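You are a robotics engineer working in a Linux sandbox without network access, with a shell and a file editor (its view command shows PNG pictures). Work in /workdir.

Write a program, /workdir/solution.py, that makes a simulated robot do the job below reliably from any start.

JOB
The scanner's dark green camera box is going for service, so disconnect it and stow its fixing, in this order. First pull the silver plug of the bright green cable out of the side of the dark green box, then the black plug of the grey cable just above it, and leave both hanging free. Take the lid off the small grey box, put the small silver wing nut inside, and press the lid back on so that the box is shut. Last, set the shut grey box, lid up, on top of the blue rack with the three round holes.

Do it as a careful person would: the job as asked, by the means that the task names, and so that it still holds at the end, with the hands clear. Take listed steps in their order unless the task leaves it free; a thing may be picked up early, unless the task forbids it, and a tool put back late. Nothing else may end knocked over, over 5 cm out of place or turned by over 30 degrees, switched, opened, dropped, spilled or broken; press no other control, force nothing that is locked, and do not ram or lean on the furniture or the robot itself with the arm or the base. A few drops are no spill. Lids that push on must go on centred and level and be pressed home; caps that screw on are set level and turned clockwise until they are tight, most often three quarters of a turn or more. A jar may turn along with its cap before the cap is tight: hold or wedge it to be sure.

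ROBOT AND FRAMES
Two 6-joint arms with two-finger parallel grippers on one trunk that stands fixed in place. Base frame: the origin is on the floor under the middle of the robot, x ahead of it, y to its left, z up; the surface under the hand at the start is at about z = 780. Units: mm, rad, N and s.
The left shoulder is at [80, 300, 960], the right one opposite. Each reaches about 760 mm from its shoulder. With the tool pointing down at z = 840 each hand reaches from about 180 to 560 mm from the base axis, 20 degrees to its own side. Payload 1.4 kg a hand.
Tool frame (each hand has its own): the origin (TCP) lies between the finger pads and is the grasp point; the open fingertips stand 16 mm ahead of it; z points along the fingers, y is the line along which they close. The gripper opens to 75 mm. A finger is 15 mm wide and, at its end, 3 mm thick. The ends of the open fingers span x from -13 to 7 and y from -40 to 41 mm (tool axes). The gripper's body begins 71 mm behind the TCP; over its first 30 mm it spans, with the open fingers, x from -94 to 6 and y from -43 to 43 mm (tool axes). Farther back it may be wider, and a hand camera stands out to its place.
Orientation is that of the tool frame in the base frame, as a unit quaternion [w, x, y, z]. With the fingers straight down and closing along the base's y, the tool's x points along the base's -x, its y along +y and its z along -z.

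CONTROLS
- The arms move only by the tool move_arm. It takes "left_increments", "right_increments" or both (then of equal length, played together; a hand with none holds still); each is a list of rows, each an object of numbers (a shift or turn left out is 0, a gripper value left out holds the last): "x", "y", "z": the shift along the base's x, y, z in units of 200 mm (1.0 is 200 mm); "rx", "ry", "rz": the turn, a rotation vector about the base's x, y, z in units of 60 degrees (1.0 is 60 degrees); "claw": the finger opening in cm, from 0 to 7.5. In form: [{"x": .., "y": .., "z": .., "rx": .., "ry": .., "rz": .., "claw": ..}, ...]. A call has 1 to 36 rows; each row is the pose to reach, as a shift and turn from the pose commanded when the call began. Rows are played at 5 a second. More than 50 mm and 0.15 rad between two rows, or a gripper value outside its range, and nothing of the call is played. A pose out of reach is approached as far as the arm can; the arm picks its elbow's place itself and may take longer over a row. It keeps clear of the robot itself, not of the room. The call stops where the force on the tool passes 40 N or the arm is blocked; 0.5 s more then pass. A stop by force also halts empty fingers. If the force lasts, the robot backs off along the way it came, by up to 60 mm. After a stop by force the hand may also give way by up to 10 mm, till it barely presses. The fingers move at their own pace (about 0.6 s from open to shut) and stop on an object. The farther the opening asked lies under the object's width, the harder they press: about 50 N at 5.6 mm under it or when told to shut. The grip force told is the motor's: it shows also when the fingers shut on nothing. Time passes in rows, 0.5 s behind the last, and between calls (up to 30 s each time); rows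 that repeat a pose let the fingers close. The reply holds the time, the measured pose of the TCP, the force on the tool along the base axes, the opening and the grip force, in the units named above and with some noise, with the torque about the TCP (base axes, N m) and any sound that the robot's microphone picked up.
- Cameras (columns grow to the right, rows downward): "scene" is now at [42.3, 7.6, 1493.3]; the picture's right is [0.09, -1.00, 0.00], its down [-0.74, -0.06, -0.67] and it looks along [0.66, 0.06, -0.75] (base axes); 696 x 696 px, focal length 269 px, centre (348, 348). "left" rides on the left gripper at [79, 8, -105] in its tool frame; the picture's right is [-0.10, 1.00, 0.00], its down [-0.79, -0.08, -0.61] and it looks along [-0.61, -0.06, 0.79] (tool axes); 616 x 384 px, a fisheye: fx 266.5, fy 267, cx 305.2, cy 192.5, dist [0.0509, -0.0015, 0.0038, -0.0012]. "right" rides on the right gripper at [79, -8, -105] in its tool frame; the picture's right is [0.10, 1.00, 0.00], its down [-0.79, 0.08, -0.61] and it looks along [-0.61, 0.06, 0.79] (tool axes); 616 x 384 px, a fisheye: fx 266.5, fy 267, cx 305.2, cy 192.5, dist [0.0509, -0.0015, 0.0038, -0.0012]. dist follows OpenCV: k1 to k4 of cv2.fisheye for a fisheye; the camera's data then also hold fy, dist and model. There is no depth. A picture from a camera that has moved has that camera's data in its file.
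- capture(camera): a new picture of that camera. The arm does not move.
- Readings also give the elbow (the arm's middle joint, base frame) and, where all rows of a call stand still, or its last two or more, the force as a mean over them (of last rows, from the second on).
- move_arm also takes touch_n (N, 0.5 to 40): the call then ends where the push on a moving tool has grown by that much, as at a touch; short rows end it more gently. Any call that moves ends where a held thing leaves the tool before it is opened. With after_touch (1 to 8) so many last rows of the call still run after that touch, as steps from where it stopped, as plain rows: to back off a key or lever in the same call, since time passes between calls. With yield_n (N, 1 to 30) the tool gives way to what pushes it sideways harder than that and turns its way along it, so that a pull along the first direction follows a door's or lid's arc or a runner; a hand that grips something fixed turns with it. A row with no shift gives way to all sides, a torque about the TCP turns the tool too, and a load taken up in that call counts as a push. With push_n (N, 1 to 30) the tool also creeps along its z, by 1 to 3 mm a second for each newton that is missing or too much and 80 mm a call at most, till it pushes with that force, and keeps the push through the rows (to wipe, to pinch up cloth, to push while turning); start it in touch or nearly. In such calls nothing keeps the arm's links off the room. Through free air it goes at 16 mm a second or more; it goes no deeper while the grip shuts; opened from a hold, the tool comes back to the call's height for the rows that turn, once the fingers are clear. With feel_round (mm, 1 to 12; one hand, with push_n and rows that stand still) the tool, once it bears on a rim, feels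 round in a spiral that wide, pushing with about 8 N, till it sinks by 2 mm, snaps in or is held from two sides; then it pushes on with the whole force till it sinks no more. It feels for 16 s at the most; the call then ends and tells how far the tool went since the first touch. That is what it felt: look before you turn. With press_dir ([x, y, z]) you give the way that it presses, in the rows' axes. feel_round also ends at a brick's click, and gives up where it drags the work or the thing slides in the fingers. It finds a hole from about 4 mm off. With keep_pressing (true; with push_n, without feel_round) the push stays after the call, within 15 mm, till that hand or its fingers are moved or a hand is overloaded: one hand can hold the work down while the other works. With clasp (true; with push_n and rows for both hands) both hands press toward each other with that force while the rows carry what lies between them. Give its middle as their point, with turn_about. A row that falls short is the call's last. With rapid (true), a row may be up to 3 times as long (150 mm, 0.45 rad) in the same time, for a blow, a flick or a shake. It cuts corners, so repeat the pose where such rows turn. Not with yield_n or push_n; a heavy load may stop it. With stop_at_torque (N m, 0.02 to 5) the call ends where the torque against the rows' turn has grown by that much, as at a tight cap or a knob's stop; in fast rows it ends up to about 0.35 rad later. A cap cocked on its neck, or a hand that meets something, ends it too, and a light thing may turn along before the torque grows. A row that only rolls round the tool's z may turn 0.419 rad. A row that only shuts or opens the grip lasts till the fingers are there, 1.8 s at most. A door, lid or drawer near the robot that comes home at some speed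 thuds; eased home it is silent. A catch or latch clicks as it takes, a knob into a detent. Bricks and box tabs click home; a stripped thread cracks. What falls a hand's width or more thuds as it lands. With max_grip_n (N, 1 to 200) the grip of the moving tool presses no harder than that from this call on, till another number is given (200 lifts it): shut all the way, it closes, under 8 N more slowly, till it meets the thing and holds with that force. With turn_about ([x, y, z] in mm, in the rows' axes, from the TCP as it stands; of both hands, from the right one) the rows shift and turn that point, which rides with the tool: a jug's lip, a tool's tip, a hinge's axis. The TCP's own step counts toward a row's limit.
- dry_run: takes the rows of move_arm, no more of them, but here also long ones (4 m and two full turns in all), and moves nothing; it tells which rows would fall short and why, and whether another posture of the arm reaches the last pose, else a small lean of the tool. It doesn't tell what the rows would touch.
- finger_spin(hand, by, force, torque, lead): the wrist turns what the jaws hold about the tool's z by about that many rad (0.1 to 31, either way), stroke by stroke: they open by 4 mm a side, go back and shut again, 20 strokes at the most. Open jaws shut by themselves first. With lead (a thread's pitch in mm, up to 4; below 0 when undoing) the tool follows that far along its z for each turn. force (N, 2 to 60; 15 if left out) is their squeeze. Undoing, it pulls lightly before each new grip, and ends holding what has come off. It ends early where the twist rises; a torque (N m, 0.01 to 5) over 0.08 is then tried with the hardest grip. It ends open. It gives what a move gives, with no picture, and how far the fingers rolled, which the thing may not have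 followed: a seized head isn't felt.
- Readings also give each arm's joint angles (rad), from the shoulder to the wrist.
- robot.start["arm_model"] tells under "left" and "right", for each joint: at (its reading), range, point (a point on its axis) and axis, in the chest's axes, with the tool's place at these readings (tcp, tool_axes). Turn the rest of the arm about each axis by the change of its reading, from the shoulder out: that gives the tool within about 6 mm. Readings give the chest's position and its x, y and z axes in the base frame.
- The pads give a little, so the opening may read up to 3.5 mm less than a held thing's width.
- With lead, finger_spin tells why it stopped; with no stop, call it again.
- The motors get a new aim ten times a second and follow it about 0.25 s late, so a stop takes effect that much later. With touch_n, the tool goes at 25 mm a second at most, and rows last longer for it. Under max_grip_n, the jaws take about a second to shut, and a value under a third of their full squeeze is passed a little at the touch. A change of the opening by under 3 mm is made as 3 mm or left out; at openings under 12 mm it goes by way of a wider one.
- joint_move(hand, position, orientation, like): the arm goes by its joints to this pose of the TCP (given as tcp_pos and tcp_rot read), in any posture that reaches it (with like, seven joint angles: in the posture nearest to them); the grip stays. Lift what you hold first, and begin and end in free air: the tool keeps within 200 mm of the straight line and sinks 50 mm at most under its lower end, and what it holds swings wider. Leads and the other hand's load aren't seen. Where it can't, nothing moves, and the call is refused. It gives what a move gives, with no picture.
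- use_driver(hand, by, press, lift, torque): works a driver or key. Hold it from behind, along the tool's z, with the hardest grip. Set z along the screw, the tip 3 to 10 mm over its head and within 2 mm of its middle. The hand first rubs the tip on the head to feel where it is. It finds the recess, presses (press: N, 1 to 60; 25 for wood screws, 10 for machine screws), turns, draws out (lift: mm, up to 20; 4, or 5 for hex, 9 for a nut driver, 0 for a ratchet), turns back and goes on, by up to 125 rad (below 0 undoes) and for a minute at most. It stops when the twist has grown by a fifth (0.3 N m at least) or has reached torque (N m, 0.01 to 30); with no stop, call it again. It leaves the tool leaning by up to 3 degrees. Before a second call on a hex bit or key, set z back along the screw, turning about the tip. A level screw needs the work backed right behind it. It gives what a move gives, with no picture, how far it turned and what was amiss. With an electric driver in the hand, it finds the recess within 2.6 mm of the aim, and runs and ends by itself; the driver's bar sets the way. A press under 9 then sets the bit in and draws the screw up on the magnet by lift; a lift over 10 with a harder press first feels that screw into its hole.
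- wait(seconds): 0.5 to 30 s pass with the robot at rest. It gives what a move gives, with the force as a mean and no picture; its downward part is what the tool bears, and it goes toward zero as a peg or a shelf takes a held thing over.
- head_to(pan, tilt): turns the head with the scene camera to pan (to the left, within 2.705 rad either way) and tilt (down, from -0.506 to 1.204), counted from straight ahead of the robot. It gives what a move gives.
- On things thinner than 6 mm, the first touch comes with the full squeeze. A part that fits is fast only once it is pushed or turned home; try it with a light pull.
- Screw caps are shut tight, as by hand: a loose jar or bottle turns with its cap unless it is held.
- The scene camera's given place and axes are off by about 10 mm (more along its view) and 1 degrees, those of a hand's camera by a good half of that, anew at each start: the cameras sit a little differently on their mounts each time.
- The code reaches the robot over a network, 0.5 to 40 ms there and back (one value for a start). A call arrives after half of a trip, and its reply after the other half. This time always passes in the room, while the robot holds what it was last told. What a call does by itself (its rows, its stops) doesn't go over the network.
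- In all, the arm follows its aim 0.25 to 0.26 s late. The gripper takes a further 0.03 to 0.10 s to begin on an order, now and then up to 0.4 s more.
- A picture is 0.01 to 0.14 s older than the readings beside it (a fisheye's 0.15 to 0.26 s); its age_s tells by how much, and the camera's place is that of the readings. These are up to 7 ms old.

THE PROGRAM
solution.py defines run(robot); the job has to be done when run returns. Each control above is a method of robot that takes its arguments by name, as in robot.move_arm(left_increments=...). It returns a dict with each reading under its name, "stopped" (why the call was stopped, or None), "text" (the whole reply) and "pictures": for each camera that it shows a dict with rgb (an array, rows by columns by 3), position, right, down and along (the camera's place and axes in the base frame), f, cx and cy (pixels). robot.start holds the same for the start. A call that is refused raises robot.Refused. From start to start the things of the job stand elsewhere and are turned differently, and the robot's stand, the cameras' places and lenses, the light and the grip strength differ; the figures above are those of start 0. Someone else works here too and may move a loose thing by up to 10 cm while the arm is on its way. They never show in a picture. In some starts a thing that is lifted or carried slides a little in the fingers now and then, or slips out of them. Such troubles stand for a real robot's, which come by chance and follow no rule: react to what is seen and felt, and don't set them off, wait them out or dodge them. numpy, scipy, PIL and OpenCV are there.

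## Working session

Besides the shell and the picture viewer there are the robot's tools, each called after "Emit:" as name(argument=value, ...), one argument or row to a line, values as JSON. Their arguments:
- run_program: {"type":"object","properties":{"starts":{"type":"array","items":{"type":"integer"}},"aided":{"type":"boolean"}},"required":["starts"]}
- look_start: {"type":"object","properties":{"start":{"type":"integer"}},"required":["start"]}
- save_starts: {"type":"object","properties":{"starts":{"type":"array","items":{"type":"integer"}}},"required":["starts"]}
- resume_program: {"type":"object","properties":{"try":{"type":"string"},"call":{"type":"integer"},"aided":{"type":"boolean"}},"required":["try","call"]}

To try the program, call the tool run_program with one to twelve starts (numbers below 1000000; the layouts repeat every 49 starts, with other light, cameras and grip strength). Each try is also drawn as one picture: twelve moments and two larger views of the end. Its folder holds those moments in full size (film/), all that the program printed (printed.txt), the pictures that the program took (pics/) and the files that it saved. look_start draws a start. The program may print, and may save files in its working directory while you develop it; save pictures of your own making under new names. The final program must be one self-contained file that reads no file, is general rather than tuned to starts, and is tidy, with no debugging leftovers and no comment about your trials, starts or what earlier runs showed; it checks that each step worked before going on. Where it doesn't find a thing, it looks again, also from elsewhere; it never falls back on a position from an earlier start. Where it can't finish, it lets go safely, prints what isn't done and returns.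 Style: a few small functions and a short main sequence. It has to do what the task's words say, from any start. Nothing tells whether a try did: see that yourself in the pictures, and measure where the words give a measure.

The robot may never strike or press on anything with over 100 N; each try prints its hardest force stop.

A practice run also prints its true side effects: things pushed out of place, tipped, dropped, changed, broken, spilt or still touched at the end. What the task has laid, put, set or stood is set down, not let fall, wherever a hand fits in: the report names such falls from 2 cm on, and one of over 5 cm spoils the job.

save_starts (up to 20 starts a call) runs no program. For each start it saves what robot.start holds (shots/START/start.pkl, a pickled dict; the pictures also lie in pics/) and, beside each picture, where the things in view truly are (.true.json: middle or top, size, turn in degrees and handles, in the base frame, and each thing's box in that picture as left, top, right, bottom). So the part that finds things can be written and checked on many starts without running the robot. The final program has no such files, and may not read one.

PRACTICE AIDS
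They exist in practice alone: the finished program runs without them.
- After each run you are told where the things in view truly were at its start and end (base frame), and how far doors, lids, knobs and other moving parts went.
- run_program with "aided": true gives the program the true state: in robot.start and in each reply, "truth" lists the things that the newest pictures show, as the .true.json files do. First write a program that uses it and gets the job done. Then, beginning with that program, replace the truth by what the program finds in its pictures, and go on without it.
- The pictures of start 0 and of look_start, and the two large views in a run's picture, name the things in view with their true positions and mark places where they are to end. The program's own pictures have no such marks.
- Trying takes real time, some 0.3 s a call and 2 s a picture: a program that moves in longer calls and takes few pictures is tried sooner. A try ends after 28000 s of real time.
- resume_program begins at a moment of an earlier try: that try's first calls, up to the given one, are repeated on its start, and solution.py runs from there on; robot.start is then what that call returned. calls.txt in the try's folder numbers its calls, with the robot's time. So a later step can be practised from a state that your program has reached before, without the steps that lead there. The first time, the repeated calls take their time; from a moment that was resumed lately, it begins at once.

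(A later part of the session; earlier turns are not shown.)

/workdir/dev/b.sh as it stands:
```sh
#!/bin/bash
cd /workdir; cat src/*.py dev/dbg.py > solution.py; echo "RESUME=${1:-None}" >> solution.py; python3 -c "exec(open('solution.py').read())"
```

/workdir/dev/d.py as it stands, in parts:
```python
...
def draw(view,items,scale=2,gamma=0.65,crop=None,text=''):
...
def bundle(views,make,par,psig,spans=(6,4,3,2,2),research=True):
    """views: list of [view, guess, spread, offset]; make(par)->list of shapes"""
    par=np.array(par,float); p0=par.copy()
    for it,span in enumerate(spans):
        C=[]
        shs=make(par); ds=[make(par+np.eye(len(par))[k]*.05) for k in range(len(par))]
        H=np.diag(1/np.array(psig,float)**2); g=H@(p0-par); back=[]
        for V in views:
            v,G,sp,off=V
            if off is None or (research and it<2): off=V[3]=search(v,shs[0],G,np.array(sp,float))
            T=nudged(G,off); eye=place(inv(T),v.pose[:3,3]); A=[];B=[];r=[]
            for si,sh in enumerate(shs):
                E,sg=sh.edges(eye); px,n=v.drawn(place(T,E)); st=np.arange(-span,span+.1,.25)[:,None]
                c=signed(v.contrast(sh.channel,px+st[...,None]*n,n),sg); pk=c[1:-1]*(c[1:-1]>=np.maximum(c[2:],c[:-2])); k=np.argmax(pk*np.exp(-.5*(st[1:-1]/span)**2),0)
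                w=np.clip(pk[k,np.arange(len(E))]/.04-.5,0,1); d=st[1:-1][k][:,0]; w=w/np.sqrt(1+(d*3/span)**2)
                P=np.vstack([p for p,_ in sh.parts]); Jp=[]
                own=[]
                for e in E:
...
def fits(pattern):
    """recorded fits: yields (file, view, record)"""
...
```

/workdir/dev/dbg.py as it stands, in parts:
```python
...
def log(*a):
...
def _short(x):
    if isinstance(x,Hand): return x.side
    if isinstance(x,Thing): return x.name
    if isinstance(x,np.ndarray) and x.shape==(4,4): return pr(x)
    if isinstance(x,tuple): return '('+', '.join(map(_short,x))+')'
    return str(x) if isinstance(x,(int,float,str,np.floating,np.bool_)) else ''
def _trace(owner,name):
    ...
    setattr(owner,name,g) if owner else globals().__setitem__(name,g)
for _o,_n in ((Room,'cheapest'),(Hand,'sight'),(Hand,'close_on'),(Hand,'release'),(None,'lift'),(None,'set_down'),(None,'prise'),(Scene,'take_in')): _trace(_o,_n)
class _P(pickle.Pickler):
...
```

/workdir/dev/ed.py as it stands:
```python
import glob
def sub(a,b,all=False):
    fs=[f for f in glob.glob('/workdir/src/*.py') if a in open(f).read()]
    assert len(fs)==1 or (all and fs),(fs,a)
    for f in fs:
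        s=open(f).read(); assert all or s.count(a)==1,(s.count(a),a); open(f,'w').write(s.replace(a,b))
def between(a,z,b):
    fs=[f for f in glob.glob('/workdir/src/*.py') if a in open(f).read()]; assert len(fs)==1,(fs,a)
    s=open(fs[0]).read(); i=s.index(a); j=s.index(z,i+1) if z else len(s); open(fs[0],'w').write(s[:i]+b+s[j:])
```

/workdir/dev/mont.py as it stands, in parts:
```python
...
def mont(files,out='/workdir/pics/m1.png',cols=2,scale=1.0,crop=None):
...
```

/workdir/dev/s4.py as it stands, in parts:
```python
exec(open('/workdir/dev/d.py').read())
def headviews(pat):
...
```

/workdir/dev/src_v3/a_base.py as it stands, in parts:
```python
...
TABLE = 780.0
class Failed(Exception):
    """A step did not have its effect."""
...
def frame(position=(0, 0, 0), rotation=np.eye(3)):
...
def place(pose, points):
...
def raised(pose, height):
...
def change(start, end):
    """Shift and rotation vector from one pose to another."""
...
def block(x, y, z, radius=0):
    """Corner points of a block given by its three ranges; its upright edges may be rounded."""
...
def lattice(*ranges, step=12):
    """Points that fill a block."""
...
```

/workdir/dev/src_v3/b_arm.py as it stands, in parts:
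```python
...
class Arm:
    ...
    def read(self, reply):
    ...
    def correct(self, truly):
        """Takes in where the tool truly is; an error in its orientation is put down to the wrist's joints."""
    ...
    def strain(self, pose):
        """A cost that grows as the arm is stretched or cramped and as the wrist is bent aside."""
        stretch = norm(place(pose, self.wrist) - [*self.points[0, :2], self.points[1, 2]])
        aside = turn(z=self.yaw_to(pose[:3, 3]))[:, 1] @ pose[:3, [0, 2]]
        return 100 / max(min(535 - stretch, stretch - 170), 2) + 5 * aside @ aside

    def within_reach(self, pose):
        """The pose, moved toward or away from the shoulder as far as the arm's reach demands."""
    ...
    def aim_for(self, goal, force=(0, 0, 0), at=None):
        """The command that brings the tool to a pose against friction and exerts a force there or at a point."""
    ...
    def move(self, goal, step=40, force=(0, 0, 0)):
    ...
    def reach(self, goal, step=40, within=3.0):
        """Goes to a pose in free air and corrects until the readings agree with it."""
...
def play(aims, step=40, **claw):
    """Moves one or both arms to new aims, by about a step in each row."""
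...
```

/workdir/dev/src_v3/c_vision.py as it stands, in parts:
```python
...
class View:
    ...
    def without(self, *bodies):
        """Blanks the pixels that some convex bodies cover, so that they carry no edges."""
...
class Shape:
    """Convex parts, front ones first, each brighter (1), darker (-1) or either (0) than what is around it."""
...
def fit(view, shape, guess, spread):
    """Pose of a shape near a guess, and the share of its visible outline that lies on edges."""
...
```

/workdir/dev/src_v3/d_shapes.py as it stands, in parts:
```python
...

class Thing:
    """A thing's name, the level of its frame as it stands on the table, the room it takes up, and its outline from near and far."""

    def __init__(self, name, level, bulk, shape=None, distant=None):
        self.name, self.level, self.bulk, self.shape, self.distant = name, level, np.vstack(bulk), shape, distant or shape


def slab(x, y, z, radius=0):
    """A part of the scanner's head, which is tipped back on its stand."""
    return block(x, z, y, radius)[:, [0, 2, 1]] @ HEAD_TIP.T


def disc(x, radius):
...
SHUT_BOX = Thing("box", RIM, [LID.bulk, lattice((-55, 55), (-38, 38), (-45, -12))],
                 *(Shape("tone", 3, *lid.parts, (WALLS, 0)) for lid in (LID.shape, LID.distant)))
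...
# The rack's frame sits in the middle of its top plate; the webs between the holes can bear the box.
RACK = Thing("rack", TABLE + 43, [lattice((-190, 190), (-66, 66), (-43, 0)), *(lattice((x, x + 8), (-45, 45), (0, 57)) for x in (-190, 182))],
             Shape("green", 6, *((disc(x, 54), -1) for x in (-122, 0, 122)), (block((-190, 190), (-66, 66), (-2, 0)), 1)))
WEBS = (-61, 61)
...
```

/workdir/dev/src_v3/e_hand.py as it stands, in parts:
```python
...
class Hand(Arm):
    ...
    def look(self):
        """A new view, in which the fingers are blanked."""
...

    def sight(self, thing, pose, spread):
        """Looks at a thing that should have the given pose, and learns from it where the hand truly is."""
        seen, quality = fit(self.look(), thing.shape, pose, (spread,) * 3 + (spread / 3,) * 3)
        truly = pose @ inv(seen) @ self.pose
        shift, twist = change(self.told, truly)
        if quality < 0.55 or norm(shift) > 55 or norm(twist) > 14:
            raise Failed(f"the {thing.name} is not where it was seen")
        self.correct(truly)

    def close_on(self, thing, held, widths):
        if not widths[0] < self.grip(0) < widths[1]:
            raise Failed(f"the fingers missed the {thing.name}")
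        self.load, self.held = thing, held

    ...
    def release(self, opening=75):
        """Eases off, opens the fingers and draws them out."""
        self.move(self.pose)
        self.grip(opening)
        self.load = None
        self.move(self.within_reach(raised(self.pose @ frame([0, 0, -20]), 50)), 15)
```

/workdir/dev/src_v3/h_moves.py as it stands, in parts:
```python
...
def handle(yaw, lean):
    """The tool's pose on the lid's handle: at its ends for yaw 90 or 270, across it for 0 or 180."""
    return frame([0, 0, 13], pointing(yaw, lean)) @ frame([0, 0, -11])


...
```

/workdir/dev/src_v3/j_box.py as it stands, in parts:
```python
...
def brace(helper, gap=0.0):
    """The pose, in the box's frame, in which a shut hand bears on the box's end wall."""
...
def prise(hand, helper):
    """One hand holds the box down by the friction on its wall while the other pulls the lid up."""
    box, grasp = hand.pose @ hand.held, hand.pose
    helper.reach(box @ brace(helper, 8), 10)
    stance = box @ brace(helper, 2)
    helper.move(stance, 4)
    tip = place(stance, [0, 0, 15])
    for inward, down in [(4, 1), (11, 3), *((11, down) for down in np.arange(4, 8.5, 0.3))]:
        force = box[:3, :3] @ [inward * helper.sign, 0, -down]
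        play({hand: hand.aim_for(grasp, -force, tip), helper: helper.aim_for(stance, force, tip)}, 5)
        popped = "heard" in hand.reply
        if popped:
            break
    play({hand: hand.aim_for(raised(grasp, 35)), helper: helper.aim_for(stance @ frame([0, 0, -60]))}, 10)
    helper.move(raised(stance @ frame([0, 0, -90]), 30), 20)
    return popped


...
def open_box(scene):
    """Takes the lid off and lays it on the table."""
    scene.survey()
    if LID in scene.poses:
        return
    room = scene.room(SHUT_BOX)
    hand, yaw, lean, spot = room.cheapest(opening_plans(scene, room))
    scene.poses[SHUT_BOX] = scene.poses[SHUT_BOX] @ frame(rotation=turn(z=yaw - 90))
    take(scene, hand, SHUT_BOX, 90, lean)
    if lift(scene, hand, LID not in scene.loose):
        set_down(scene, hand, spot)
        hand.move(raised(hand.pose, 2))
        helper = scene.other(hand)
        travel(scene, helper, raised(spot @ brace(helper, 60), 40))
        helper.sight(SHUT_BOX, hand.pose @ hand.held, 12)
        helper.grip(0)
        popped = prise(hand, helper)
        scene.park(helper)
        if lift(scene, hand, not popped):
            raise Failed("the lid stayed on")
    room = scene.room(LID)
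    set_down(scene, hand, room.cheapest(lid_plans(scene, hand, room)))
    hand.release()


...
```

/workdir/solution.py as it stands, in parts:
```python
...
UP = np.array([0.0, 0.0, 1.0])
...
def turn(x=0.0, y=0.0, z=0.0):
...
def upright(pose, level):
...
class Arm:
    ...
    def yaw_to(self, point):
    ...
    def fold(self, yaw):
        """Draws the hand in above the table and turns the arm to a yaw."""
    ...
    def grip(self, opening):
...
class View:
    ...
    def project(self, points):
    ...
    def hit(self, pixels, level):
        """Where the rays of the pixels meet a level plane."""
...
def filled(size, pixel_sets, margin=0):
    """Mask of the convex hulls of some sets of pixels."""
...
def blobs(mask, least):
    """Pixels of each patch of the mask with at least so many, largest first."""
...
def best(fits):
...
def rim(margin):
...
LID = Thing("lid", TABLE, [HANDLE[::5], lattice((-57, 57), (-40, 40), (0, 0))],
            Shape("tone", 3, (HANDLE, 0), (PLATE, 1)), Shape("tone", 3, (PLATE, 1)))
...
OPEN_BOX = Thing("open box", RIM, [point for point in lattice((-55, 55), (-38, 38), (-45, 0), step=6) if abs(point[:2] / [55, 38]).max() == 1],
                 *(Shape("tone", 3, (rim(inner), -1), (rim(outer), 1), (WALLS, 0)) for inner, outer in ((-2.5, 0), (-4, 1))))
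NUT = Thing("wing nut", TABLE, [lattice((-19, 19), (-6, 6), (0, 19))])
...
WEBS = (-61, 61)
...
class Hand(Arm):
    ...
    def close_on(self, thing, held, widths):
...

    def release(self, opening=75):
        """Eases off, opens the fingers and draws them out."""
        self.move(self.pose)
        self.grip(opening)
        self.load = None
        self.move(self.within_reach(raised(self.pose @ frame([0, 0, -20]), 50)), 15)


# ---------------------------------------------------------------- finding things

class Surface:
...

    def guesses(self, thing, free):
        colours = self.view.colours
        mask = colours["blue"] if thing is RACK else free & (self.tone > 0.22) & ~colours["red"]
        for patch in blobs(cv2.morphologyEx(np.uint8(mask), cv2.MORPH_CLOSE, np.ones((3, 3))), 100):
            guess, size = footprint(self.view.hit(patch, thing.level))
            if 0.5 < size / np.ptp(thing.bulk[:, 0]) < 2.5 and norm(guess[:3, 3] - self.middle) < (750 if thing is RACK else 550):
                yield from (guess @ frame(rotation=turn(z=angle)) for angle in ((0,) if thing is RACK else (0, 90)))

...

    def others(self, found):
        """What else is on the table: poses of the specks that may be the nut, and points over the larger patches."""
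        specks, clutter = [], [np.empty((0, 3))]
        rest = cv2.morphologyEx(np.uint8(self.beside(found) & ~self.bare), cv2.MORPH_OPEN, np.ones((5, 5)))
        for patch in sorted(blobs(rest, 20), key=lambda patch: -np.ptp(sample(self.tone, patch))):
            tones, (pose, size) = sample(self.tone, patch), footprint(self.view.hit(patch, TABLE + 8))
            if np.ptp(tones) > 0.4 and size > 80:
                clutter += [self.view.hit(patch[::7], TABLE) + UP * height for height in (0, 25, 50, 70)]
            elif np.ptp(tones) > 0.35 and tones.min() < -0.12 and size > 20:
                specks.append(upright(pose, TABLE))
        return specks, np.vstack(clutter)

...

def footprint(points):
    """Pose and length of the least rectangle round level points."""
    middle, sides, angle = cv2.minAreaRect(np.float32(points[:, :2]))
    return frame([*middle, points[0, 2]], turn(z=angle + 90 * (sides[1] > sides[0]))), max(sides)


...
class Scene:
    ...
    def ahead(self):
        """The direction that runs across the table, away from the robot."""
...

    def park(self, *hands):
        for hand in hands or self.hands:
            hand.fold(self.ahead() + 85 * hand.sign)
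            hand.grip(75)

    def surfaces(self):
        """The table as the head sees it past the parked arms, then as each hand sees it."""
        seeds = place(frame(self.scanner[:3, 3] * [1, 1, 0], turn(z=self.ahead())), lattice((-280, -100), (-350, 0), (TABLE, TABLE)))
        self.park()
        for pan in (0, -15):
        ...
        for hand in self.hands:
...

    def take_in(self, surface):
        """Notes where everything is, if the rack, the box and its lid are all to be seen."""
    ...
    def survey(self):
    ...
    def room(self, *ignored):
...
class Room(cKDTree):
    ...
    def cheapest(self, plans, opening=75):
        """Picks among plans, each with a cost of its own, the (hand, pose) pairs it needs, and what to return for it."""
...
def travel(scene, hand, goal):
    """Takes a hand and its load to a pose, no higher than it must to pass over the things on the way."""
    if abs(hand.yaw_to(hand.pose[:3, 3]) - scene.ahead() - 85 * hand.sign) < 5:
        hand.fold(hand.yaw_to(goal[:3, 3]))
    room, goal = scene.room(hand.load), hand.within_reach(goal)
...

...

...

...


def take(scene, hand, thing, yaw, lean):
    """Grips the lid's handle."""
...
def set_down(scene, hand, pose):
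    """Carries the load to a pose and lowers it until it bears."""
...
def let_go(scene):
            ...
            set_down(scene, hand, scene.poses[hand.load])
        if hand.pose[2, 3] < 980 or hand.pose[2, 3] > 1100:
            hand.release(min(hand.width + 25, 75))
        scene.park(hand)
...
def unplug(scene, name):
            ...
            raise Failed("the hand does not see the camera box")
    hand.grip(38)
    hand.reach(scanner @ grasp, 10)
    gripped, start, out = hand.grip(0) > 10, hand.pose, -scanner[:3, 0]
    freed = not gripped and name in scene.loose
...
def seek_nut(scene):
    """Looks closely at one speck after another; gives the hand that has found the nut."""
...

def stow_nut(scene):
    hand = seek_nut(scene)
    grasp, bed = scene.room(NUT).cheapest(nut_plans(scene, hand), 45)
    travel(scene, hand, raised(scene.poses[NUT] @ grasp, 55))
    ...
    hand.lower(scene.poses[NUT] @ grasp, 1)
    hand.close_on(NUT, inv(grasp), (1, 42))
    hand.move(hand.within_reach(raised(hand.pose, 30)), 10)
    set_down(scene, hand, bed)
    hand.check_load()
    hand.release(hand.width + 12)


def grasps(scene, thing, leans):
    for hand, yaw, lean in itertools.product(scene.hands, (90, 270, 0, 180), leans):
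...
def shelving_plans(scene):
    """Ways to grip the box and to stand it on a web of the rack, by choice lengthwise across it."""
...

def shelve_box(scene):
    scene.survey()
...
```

View /workdir/pics/m1.png

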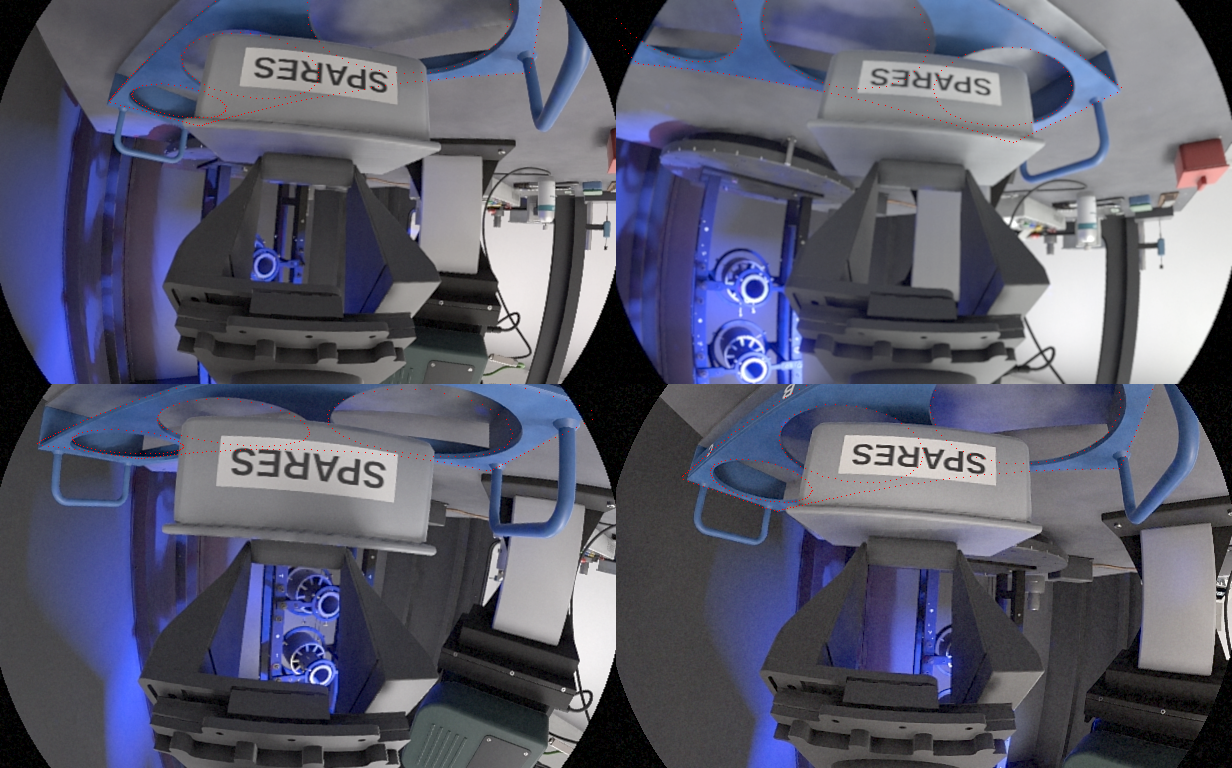

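```bash
cd /workdir; cat > dev/s6.py <<'E'
exec(open('/workdir/dev/d.py').read())
def make(p): return [Shape("green", 6, *((disc(x, p[0]), -1) for x in (-p[1], 0, p[1])), (block((-p[2], p[2]), (-p[3], p[3]), (p[4], 0)), 1))]
V=[]
for l in open('/tmp/f'):
    for f,v,r in fits(l.strip()[5:-4]):
        _,v0,pre=[x for x in fits(f.split('/')[0]+'/d/*rack') if x[2]['who']=='sight'][-1]
        v.without(place(r['T'],SHUT_BOX.bulk))
        V+=[[v,pre['guess'],(12,12,12,4,4,4),None],[v0,pre['T'],(12,12,12,4,4,4),None]]
p=bundle(V,make,[54,122,190,66,-45],[2,.01,3,3,5])
ims=[]
for v,G0,_,_ in V:
    rg=np.random.default_rng(1); o=[]
    for k in range(5):
        G=G0@frame(rg.normal(size=3)*[10,10,5]*(k>0)) if k<3 else G0@frame([[50,40,0],[-90,10,0]][k-3])
        T,q=fit(v,make(p)[0],G,(12,12,12,4,4,4)); o+=[round(q,2),change(G0,T)[0].round().astype(int)]
        if k==0: ims.append(draw(v,[(make(p)[0],T)],scale=2,crop=(0,0,616,170)))
    print(*o)
mont(ims[:4],cols=1)
E
rm -f pics/m1.png; python3 dev/s6.py
```

```text
Traceback (most recent call last):
  File "/workdir/dev/s6.py", line 9, in <module>
    p=bundle(V,make,[54,122,190,66,-45],[2,.01,3,3,5])
  File "<string>", line 27, in bundle
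TypeError: search() missing 1 required positional argument: 'random'
```

View /workdir/pics/m1.png

```text
The path /workdir/pics/m1.png does not exist. Please provide a valid path.
```

```bash
cd /workdir; sed -i 's/search(v,shs\[0\],G,np.array(sp,float))/search(v,shs[0],G,np.array(sp,float),np.random.default_rng(0))/' dev/d.py; sed -i 's/mont(ims\[:4\],cols=1)/mont(ims[:3],cols=1)/' dev/s6.py; rm -f pics/m1.png; python3 dev/s6.py
```

```text
6 [ 53.9 122.  189.3  67.4 -39. ] 0.92
4 [ 53.9 122.  188.8  67.7 -37.6] 0.68
3 [ 53.9 122.  188.5  67.7 -37.4] 0.49
2 [ 53.9 122.  188.1  67.6 -37.4] 0.31
2 [ 53.9 122.  187.8  67.4 -37.3] 0.3
0.5 [0 1 4] 0.49 [0 1 4] 0.5 [0 1 4] 0.4 [-28  -3  15] 0.39 [101 -38   9]
0.7 [ 0 -1  0] 0.71 [ 0 -1  0] 0.71 [ 0 -1  0] 0.71 [ 0 -1  0] 0.47 [110 -39   1]
0.46 [2 4 1] 0.38 [-4  3  3] 0.47 [2 4 1] 0.4 [-3  7  3] 0.34 [  39 -109    3]
0.54 [0 0 0] 0.54 [0 0 0] 0.54 [0 0 0] 0.55 [-4 -1  2] 0.52 [  40 -115   -1]
0.59 [0 0 2] 0.6 [-1  0  2] 0.62 [0 0 2] 0.6 [-3  0  4] 0.44 [ 66 -99   5]
0.66 [-2  0  1] 0.66 [-2  0  0] 0.65 [-2  0  1] 0.66 [-2  0  1] 0.46 [  64 -100    1]
0.63 [1 5 2] 0.6 [1 5 2] 0.62 [1 5 2] 0.63 [1 5 2] 0.47 [ 62 -95   3]
0.74 [-1  0  0] 0.74 [-1  0  0] 0.74 [-1  0  0] 0.71 [-2  0  1] 0.59 [  64 -102    0]
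```

View /workdir/pics/m1.png

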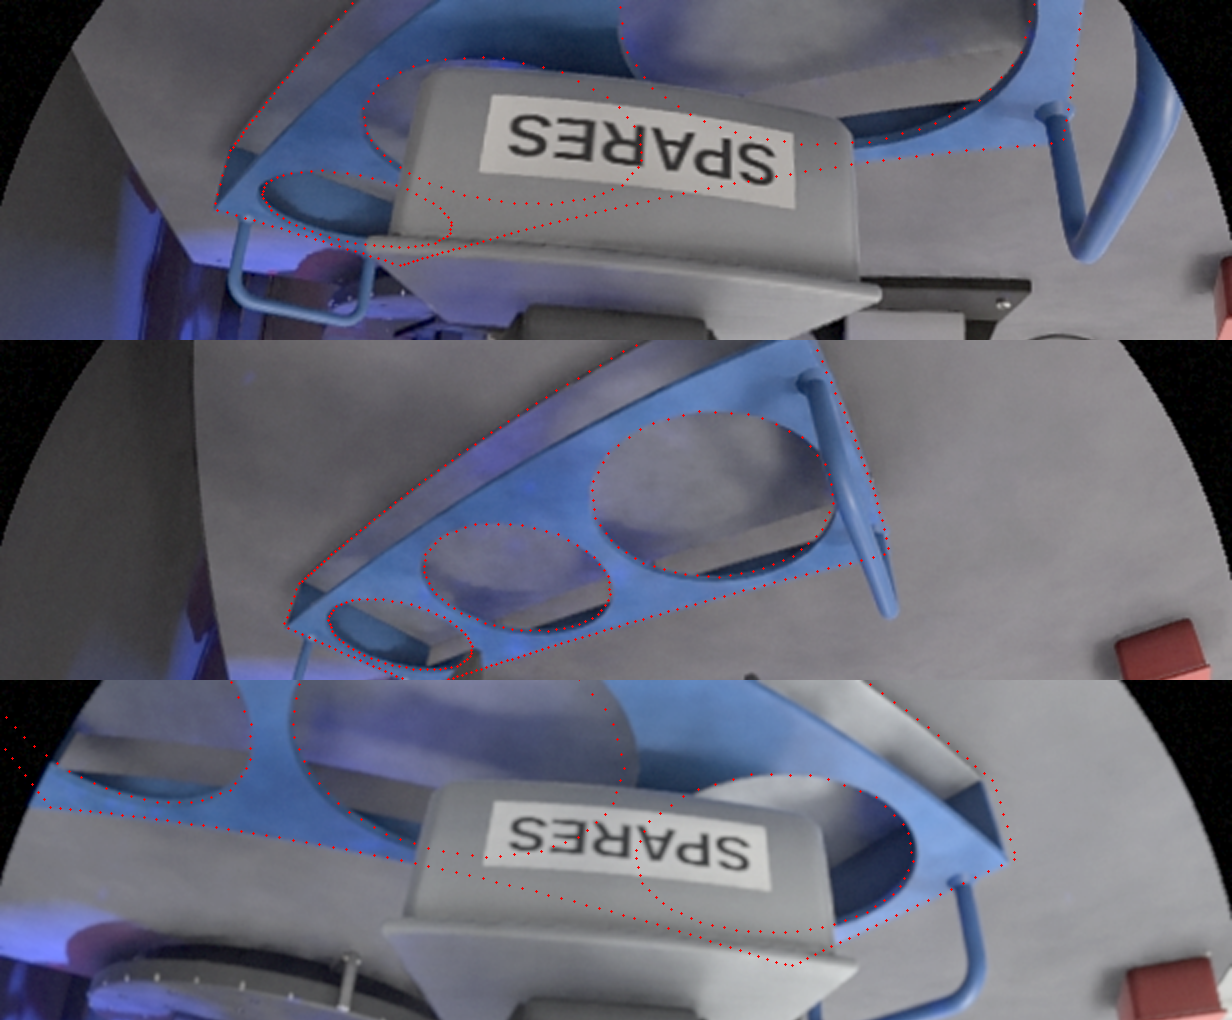

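```bash
cd /workdir; sed -i 's/\[54,122,190,66,-45\],\[2,.01,3,3,5\]/[54,122,190,66,-2],[2,.01,3,3,1]/' dev/s6.py; python3 dev/s6.py | tail -9
```

```text
2 [ 54.  122.  189.1  68.1   0.9] 0.31
0.48 [1 2 3] 0.49 [1 2 3] 0.47 [1 2 3] 0.44 [-26   6  10] 0.48 [ 94 -36  11]
0.66 [-1  0  0] 0.67 [-1  0  0] 0.66 [-1  0  0] 0.68 [-1  0  0] 0.44 [114 -41   0]
0.56 [3 4 0] 0.56 [3 4 0] 0.57 [3 4 0] 0.58 [2 4 0] 0.32 [  36 -109    5]
0.62 [ 0  0 -1] 0.62 [ 0  0 -1] 0.62 [ 0  0 -1] 0.62 [0 0 0] 0.56 [  40 -115   -2]
0.57 [ 0 -1  1] 0.57 [ 0 -1  1] 0.57 [ 0 -1  1] 0.55 [ 0 -1  1] 0.55 [ 54 -67  -1]
0.7 [-2 -1  0] 0.69 [-3 -1  1] 0.69 [-3 -1  1] 0.7 [-3 -1  1] 0.51 [  64 -101    1]
0.51 [1 4 1] 0.7 [2 5 1] 0.69 [2 5 1] 0.51 [-27  17  14] 0.48 [ 54 -96   4]
0.69 [-1  0  0] 0.67 [-1  0  0] 0.68 [-1  0  0] 0.53 [-15   1   5] 0.47 [  50 -101    7]
```

```bash
cd /workdir; cat > /tmp/p.py <<'E'
import sys; sys.path.insert(0,'/workdir/dev')
from ed import *
# prise
between('    helper.reach(box @ brace(helper, 8), 10)','        play({hand: hand.aim_for(grasp, -force','''    stance = box @ brace(helper)
    helper.reach(box @ brace(helper, 8), 10, 2)
    helper.move(stance, 4)
    tip = place(stance, [0, 0, 15])
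    for push in (4, 8, *range(10, 19)):
        force = box[:3, :3] @ [helper.sign, 0, -0.52] * push
''')
# rack
sub('''RACK = Thing("rack", TABLE + 43, [lattice((-190, 190), (-66, 66), (-43, 0)), *(lattice((x, x + 8), (-45, 45), (0, 57)) for x in (-190, 182))],
             Shape("green", 6, *((disc(x, 54), -1) for x in (-122, 0, 122)), (block((-190, 190), (-66, 66), (-2, 0)), 1)))''',
'''SHELF = 46
RACK = Thing("rack", TABLE + SHELF, [lattice((-190, 190), (-67, 67), (-SHELF, 0)), *(lattice((x, x + 8), (-45, 45), (0, 55)) for x in (-190, 182))],
             Shape("green", 6, *((disc(x, 54), -1) for x in (-122, 0, 122)), (block((-189.5, 189.5), (-67, 67), (-1, 0)), 1)), proof=0.4)''')
between('class Thing:','def slab','''class Thing:
    """A thing: the level of its frame on the table, the room it takes up, its outline from near and
    from afar, and the share of that outline that has to be seen."""

    def __init__(self, name, level, bulk, shape=None, distant=None, proof=0.55):
        self.name, self.level, self.bulk = name, level, np.vstack(bulk)
        self.shape, self.distant, self.proof = shape, distant or shape, proof


''')
sub('frame([0, 0, -11])','frame([0, 0, -8.5])')
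sub('''        return 100 / max(min(535 - stretch, stretch - 170), 2) + 5 * aside @ aside''','''        return 100 / max(min(535 - stretch, stretch - 170), 2) + 5 * aside @ aside if stretch < 550 else np.inf''')
between('    def sight(self','    def close_on','''    def sight(self, thing, pose, spread, shape=None):
        """Looks at a thing that should have the given pose, and learns from it where the hand truly is."""
        view = self.look()
        if self.load:
            view.without(place(self.pose @ self.held, self.load.bulk))
        seen, quality = fit(view, shape or thing.shape, pose, (spread,) * 3 + (spread / 3,) * 3)
        truly = pose @ inv(seen) @ self.pose
        shift, twist = change(self.told, truly)
        if quality < thing.proof or norm(shift) > 55 or norm(twist) > 14:
            raise Failed(f"the {thing.name} is not where it was seen")
        self.correct(truly)
        view.pose = self.pose @ self.camera
        return view

''')
sub('helper.sight(SHUT_BOX, hand.pose @ hand.held, 12)','helper.sight(SHUT_BOX, hand.pose @ hand.held, 12, SHUT_BOX.distant)')
sub('''        self.move(self.within_reach(raised(self.pose @ frame([0, 0, -20]), 50)), 15)''','''        self.move(self.within_reach(self.pose @ frame([0, 0, -30])), 10)
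        self.move(self.within_reach(raised(self.pose, 40)), 20)''')
E
python3 /tmp/p.py; grep -h "sight \|release" runs/039_start*/log.txt | grep off | sed -E 's/.*sight (left|right) ([a-z ]+) .*off/\1 \2/' | awk '{printf "%s; ", $0} NR%3==0{print ""}' | sed -E 's/ +/ /g'
```

```text
right box [4.2 3.9 0.1] [ 0.9 -2.2 -0.6] ; right box [5. 4.2 0. ] [ 0.8 -2.1 -0.9] ; left box [0.9 0.7 6.3] [ 0.6 0.1 -2.1] ; 
right box [ 6.1 -1.5 2. ] [ 0.7 -2.2 -0.6] ; right box [ 6.1 -1. 1.8] [ 0.4 -2.4 -0.8] ; left box [-0.9 -2.8 4.2] [ 1. 0.4 -1.7] ; 
right box [ 5.7 -0.6 2.1] [ 0.3 -2.5 -0.6] ; right box [ 5.5 -0.7 1.8] [ 0.1 -2.5 -0.7] ; left box [0.3 0.2 7.9] [ 1.1 -0.1 -2.3] ; 
left open box [ 1.3 -5.3 -1.5] [-1.3 -0.9 -1.1] ; right lid [ 4.9 -5.1 2.9] [ 0.3 -2.2 -0.6] ; right lid [ 5.4 -3.4 3.3] [ 0.1 -2.2 -0.7] ; 
right rack [4.9 1.8 1.8] [ 0.2 -1.9 -0.9] cpu 2.8; right box [5.7 0.3 2.8] [ 0.5 -2.2 -0.5] cpu 2.0; right box [ 4.3 -0.4 4. ] [ 0.5 -3.3 -1. ] cpu 2.2; 
right box [-15.1 1.1 -1.5] [-0.9 1.1 2.6] ; right box [-16.4 -0.4 -2. ] [-1. 1. 2.3] ; right box [-1.5 -0.6 -3.6] [-0.1 0.1 -2.2] ; 
right box [-4.6 -3.4 -2.6] [ 0.5 1.4 -1.1] ; left box [-10.4 4. 14. ] [0.7 1.5 0. ] ; left open box [-5.7 -3.3 2.2] [-1.1 -2.3 1.4] ; 
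right lid [-0.8 -3.8 -4.9] [-0.3 0.2 -1.1] ; right lid [ 0.5 -7.1 -5.6] [-0.3 0.2 -1.3] ; right rack [-6.2 0.1 -1.2] [ 0.5 0.2 -1.1] cpu 2.7; 
right box [-2.6 -2.6 -1.5] [ 0. 0.3 -1.6] ; right box [-4.5 0.1 -1.2] [ 0.1 -0.4 -1.3] cpu 2.1; right rack [-6.6 0.2 -2.9] [ 0.5 -0. -1.1] ; 
right box [-3.1 -0.6 -1.2] [ 0.1 -0.1 -1.5] ; right box [-4.1 -0.7 -1.5] [-0.1 0.2 -1.2] ; right box [ 18.3 -11.5 0.4] [ 2.2 -0.4 -4.2] ; 
right box [ 18.6 -11. -1.1] [ 2.2 0. -4.2] ; left box [18. -4.7 -4.3] [ 0.6 1. -0.6] ; right open box [15. -8.9 0.1] [ 2.8 0.1 -3.4] ; 
right lid [18.6 -8.9 1.4] [ 2.4 -0.6 -4.1] ; right lid [18.5 -9.1 0.3] [ 2.7 -0.6 -4. ] ; right rack [21.9 -8.8 -5.6] [ 3.2 -0.7 -3.9] cpu 2.7; 
right box [ 17.6 -12.4 -0.6] [ 2.6 1.8 -3.6] ; right box [16.1 -9.7 -0.8] [ 2.5 2. -2.6] ; 
```

```bash
cd /workdir; cat > /tmp/p.py <<'E'
import sys; sys.path.insert(0,'/workdir/dev')
from ed import *
sub('''        view.pose = self.pose @ self.camera
        return view
''','')
between('    def release(self',None,'''    def release(self, opening=75):
        """Eases off, opens the fingers and draws them out; near the table the hand then rises."""
        self.move(self.pose)
        self.grip(opening)
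        self.load, back = None, self.pose @ frame([0, 0, -30])
        for pose in (back, raised(back, 40) if back[2, 3] < TABLE + 250 else back @ frame([0, 0, -30])):
            self.move(self.within_reach(pose), 12)


''')
between('    def guesses(self','    def others(self','''    def guesses(self, thing, found):
        colours = self.view.colours
        mask = colours["blue"] if thing is RACK else self.whole & (self.tone > 0.22) & ~colours["red"] & ~colours["blue"]
        for patch in blobs(cv2.morphologyEx(np.uint8(mask), cv2.MORPH_CLOSE, np.ones((3, 3))), 100):
            level = standing(thing, frame(self.view.hit(patch.mean(0), thing.level + SHELF)), found)[2, 3]
            guess, size = footprint(self.view.hit(patch, level))
            if 0.5 < size / np.ptp(thing.bulk[:, 0]) < 2.5 and norm(guess[:3, 3] - self.middle) < 750:
                yield from (guess @ frame(rotation=turn(z=angle)) for angle in ((0,) if thing is RACK else (0, 90)))

    def locate(self, things, known):
        """Poses of all the things, or None; each is first sought where it is known to have been."""
        found = {}
        for thing in things:
            fits, spread = [], np.ptp(thing.bulk[:, 0]) / 10
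            last = [standing(thing, known[thing], found)] if thing in known else []
            for guess in itertools.chain(last, self.guesses(thing, found)):
                pose, quality = fit(self.view, thing.distant, guess, (spread, spread, 1, 0.5, 0.5, 10))
                if LID not in found or norm(change(pose, found[LID])[0][:2]) > 70:
                    fits.append((pose, quality))
                if best(fits)[1] > 0.8:
                    break
            pose, quality = best(fits)
            if quality < thing.proof:
                return None
            found[thing] = standing(thing, pose, found)
        return found

    def speckle(self, box):
        """How much the plainest small spot stands out on what is seen of the open box's floor."""
        mouth, floor = (filled(self.bare.shape, [self.view.project(place(box, ring))]) for ring in (rim(-10), rim(-4) - 35 * UP))
        high, low = (cv2.morphologyEx(self.tone, way, np.ones((5, 5))) for way in (cv2.MORPH_CLOSE, cv2.MORPH_OPEN))
        return (high - low)[mouth & floor].max(initial=0)

''')
sub('''def footprint(points):''','''def standing(thing, pose, found):
    """The pose set upright on what is under it: the rack or the table."""
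    on_rack = RACK in found and (abs(place(inv(found[RACK]), pose[:3, 3]))[:2] < RACK.bulk.max(0)[:2]).all()
    return upright(pose, thing.level + SHELF * on_rack)


def footprint(points):''')
between('    def park(self','    def surfaces','''    def parked(self, hand):
        return abs(hand.yaw_to(hand.pose[:3, 3]) - self.ahead() - 85 * hand.sign) < 5

    def park(self, *hands):
        for hand in hands or self.hands:
            if not self.parked(hand):
                hand.fold(self.ahead() + 85 * hand.sign)
            if hand.width < 74.5:
                hand.grip(75)

''')
sub('''    if abs(hand.yaw_to(hand.pose[:3, 3]) - scene.ahead() - 85 * hand.sign) < 5:
        hand.fold''','''    if scene.parked(hand):
        hand.fold''')
sub('''        if hand.pose[2, 3] < 980 or hand.pose[2, 3] > 1100:
''','''        if not scene.parked(hand):
''')
sub('''    hand.grip(38)
    hand.move(hand.pose @ frame([0, 0, -60]), 15)
''','''    hand.release(38)
''')
between('def stow_nut(scene):','    grasp, bed = scene.room','''def stowed(scene):
    return any(scene.take_in(surface) and OPEN_BOX in scene.poses and surface.speckle(scene.poses[OPEN_BOX]) > 0.38
               for surface in scene.surfaces())


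def stow_nut(scene):
    """Finds the nut, picks it up and stands it on the floor of the open box."""
    if NUT in scene.loose and stowed(scene):
        return
    hand = seek_nut(scene)
''')
sub('''    hand.close_on(NUT, inv(grasp), (1, 42))
''','''    hand.close_on(NUT, inv(grasp), (1, 42))
    scene.loose.add(NUT)
''')
sub('''    hand.release(hand.width + 12)
''','''    hand.release(hand.width + 12)
    if not stowed(scene):
        raise Failed("the wing nut is not to be seen in the box")
''')
between('def shelve_box(scene):',None,'''def shelved(scene):
    """Looks whether the shut box stands on a web of the rack."""
    scene.survey()
    if SHUT_BOX not in scene.poses:
        raise Failed("the box is not shut")
    x, y, _ = place(inv(scene.poses[RACK]), scene.poses[SHUT_BOX][:3, 3])
    return abs(y) < 35 and min(abs(x - web) for web in WEBS) < 22


def shelve_box(scene):
    if shelved(scene):
        return
    hand, yaw, lean, spot = scene.room(SHUT_BOX).cheapest(shelving_plans(scene))
    take(scene, hand, SHUT_BOX, yaw, lean)
    hand.move(hand.within_reach(raised(hand.pose, 25)), 10)
    travel(scene, hand, raised(spot @ inv(hand.held), 35))
    hand.sight(RACK, scene.poses[RACK], 10)
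    set_down(scene, hand, spot)
    hand.release()
    if not shelved(scene):
        raise Failed("the box does not stand well on the rack")


''')
E
python3 /tmp/p.py; sed -i "s/(Scene,'take_in')):/(Scene,'take_in'),(Surface,'speckle')):/; s/return str(x) if isinstance(x,(int,float,str,np.floating,np.bool_)) else ''/return f'{x:.2f}' if isinstance(x,(float,np.floating)) else str(x) if isinstance(x,(int,str,np.bool_)) else ''/" dev/dbg.py; cat src/*.py > solution.py; python3 -m pyflakes solution.py 2>&1 | head; python3 -c "exec(open('solution.py').read())"
```

```text
python3.13: No module named pyflakes
```

Emit:
run_program(
  starts=[2],
)

```text
start 2: the program ran to its end; ended at 492 s after 368 calls; force stops 0; side effects: none; picture: runs/043_start2/film.png
truly, at the start (base frame, mm): data plug middle [650.0, 226.0, 1226.0], turned -120.0 degrees; trigger plug middle [659.0, 231.0, 1268.0], turned -120.0 degrees; parts box middle [460.0, -205.0, 802.0], turned -90.0 degrees; wing nut middle [472.0, -71.0, 790.0], turned 54.0 degrees; blue component rack middle [780.0, -261.0, 830.0], turned -153.0 degrees; parts box lid middle [460.0, 245.0, 835.0], turned -90.0 degrees; parts box middle [460.0, 245.0, 802.0], turned -90.0 degrees; parts box lid middle [460.0, -205.0, 835.0], turned -90.0 degrees; black scanner lead middle [762.0, 447.0, 937.0]; spray can button middle [655.0, 615.0, 927.0], slid to -0.0 (shut 0.0, open 4.0); matting spray can middle [655.0, 615.0, 848.0], turned -90.0 degrees; black link cable middle [707.0, 389.0, 1161.0]; green data cable middle [654.0, 291.0, 1241.0]
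truly, at the end (base frame, mm): data plug middle [653.0, 245.0, 1178.0], turned -128.0 degrees; trigger plug middle [652.0, 237.0, 1238.0], turned -130.0 degrees; parts box middle [442.0, -321.0, 802.0], turned -57.0 degrees; wing nut middle [472.0, -71.0, 790.0], turned 54.0 degrees; blue component rack middle [780.0, -261.0, 830.0], turned -153.0 degrees; gauge block middle [420.0, 770.0, 794.0], turned -85.0 degrees
truly, parts that move: spray can button slides from 0 (shut) to 4 (open) mm: -0 at the start, -0 to -0 on the way, -0 at the end; camera box data socket slides from 0 (shut) to 0 (open) mm: -0 at the start, -0 to -0 on the way, 0 at the end; camera box trigger socket slides from 0 (shut) to 0 (open) mm: 0 at the start, 0 to 0 on the way, 0 at the end
Could not take the lid off the box: the box is not where it was seen
Could not take the lid off the box: the box is not where it was seen
Could not take the lid off the box: the box is not where it was seen
Could not take the lid off the box: a move was stopped: stopped in row 4 (right hand): the held thing left the tool; the commanded pose is now the measured one
Could not take the lid off the box: the box is not where it was seen
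Could not take the lid off the box: the box is not where it was seen
Not done: take the lid off the box; put the wing nut in the box; press the lid on; set the box on the rack
```

View /workdir/runs/043_start2/film.png

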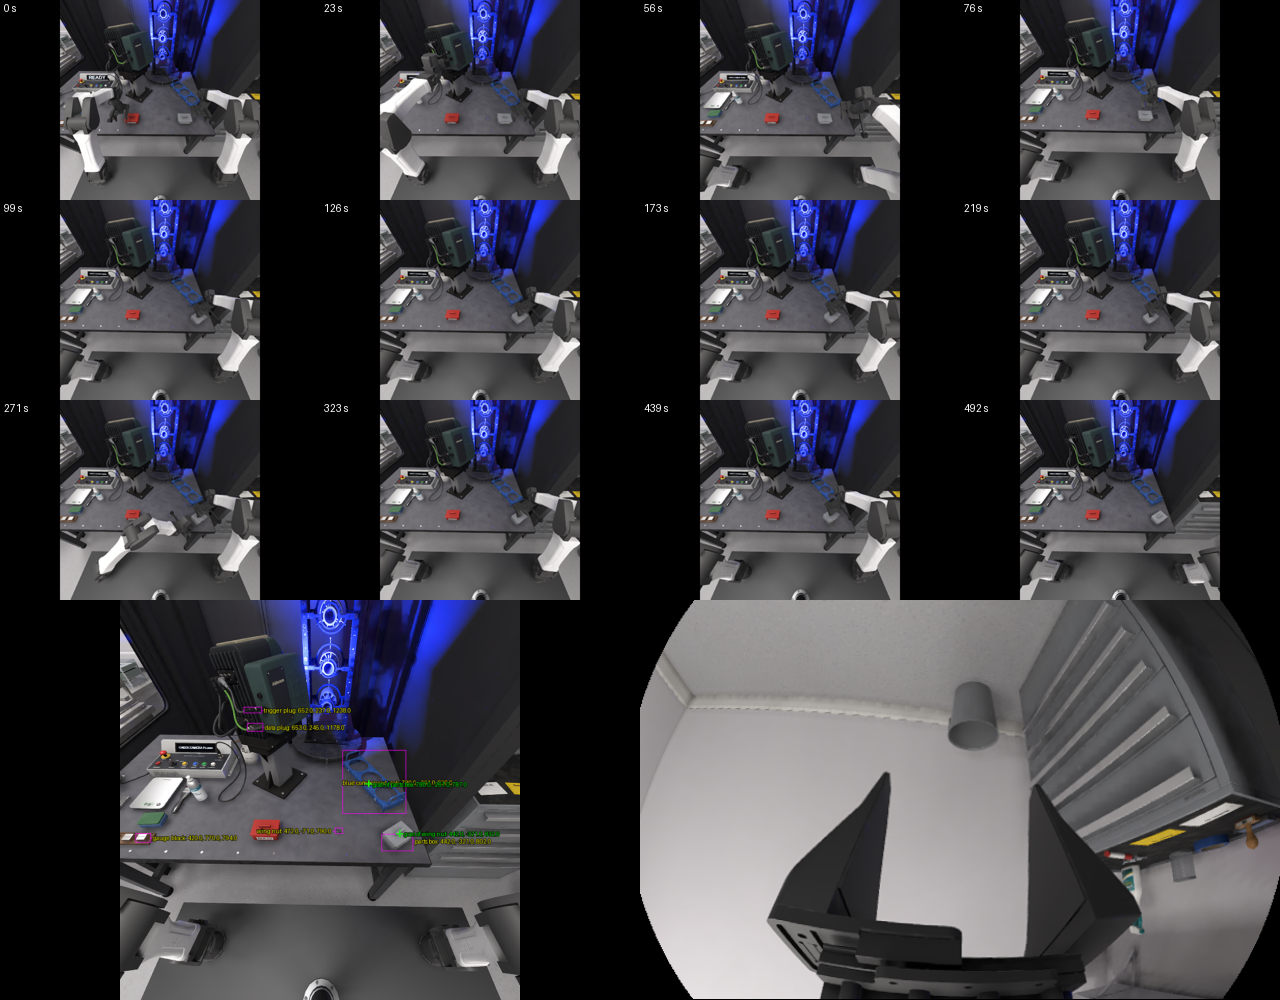

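```bash
cd /workdir; ls runs/043_start2/pics/*.png | xargs -n1 basename | tr '\n' ' '
```

```text
000_left.png 000_right.png 000_scene.png 008_left.png 014_left.png 028_left.png 033_left.png 055_scene.png 064_right.png 068_right.png 076_right.png 083_right.png 097_left.png 111_right.png 130_scene.png 138_right.png 141_right.png 149_right.png 155_right.png 168_left.png 182_right.png 200_scene.png 208_right.png 212_right.png 220_right.png 226_right.png 237_left.png 250_right.png 264_scene.png 272_right.png 275_right.png 291_scene.png 298_right.png 301_right.png 308_right.png 313_right.png 324_left.png 337_right.png 351_scene.png 358_right.png 362_right.png 371_right.png 376_right.png 388_left.png 400_right.png 
```

```bash
cd /workdir; rm -f pics/m1.png; python3 dev/pv.py 2 1 runs/043_start2/pics/{097_left,388_left,275_right,083_right}.png; dev/b.sh
```

```text
(no output)
```

View /workdir/pics/m1.png

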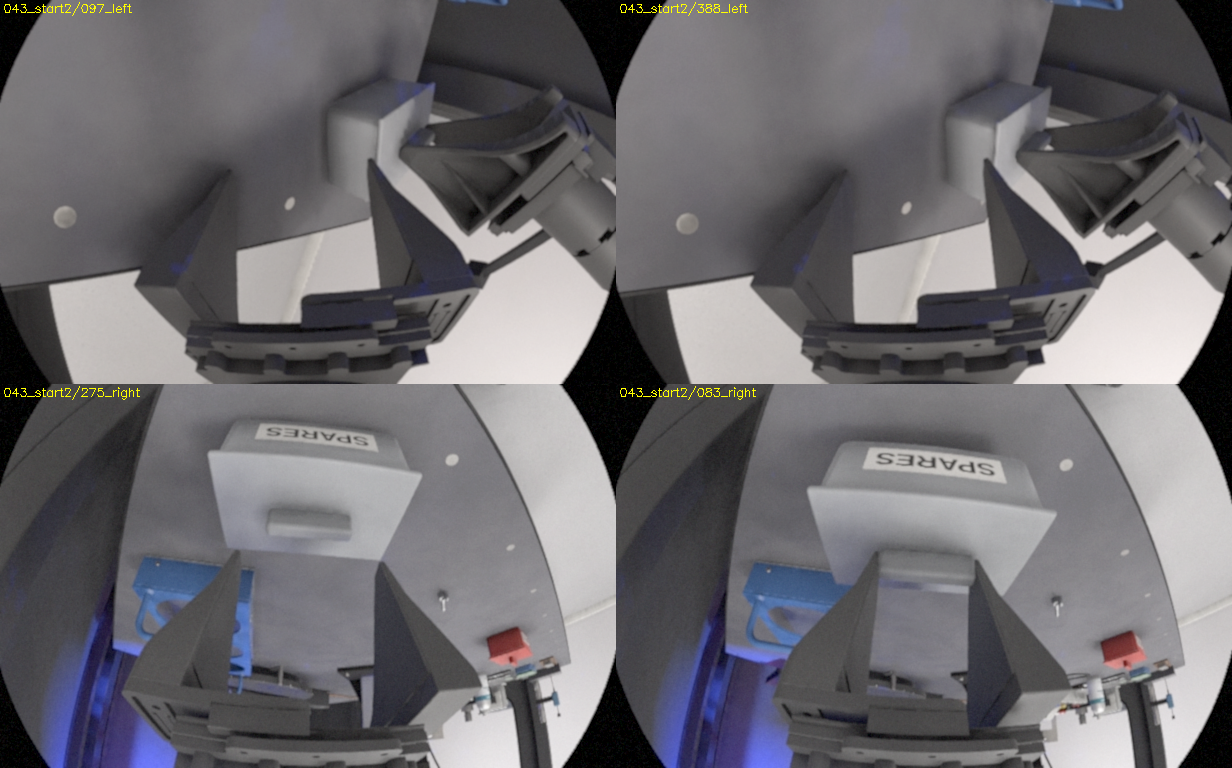

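```bash
cd /workdir; python3 - <<'E'
import sys; sys.path.insert(0,'/workdir/dev')
from ed import *
sub('raised(spot @ brace(helper, 60), 40)','raised(spot @ brace(helper, 50), 70)')
E
dev/b.sh; cat > dev/r.sh <<'E'
#!/bin/bash
# compact report of a batch
for d in /workdir/runs/$1_start*; do echo "== ${d##*/}"; grep -h "note\|FAILED\|END\|speckle\|BRACE" $d/log.txt | sed -E 's/ +/ /g; s/ [0-9]+s\]/]/; s/note None (pop|snap) \[\]/\1/; s/BRACE ([0-9]+).* ([^ ]+ [^ ]+)$/BRACE \1 \2/; s/speckle .*->/spk/; s/; the commanded pose is now the measured one//; s/stopped in row//' | cut -c1-200 | tr '\n' ' '; echo; done
E
chmod +x dev/r.sh
```

```text
(no output)
```

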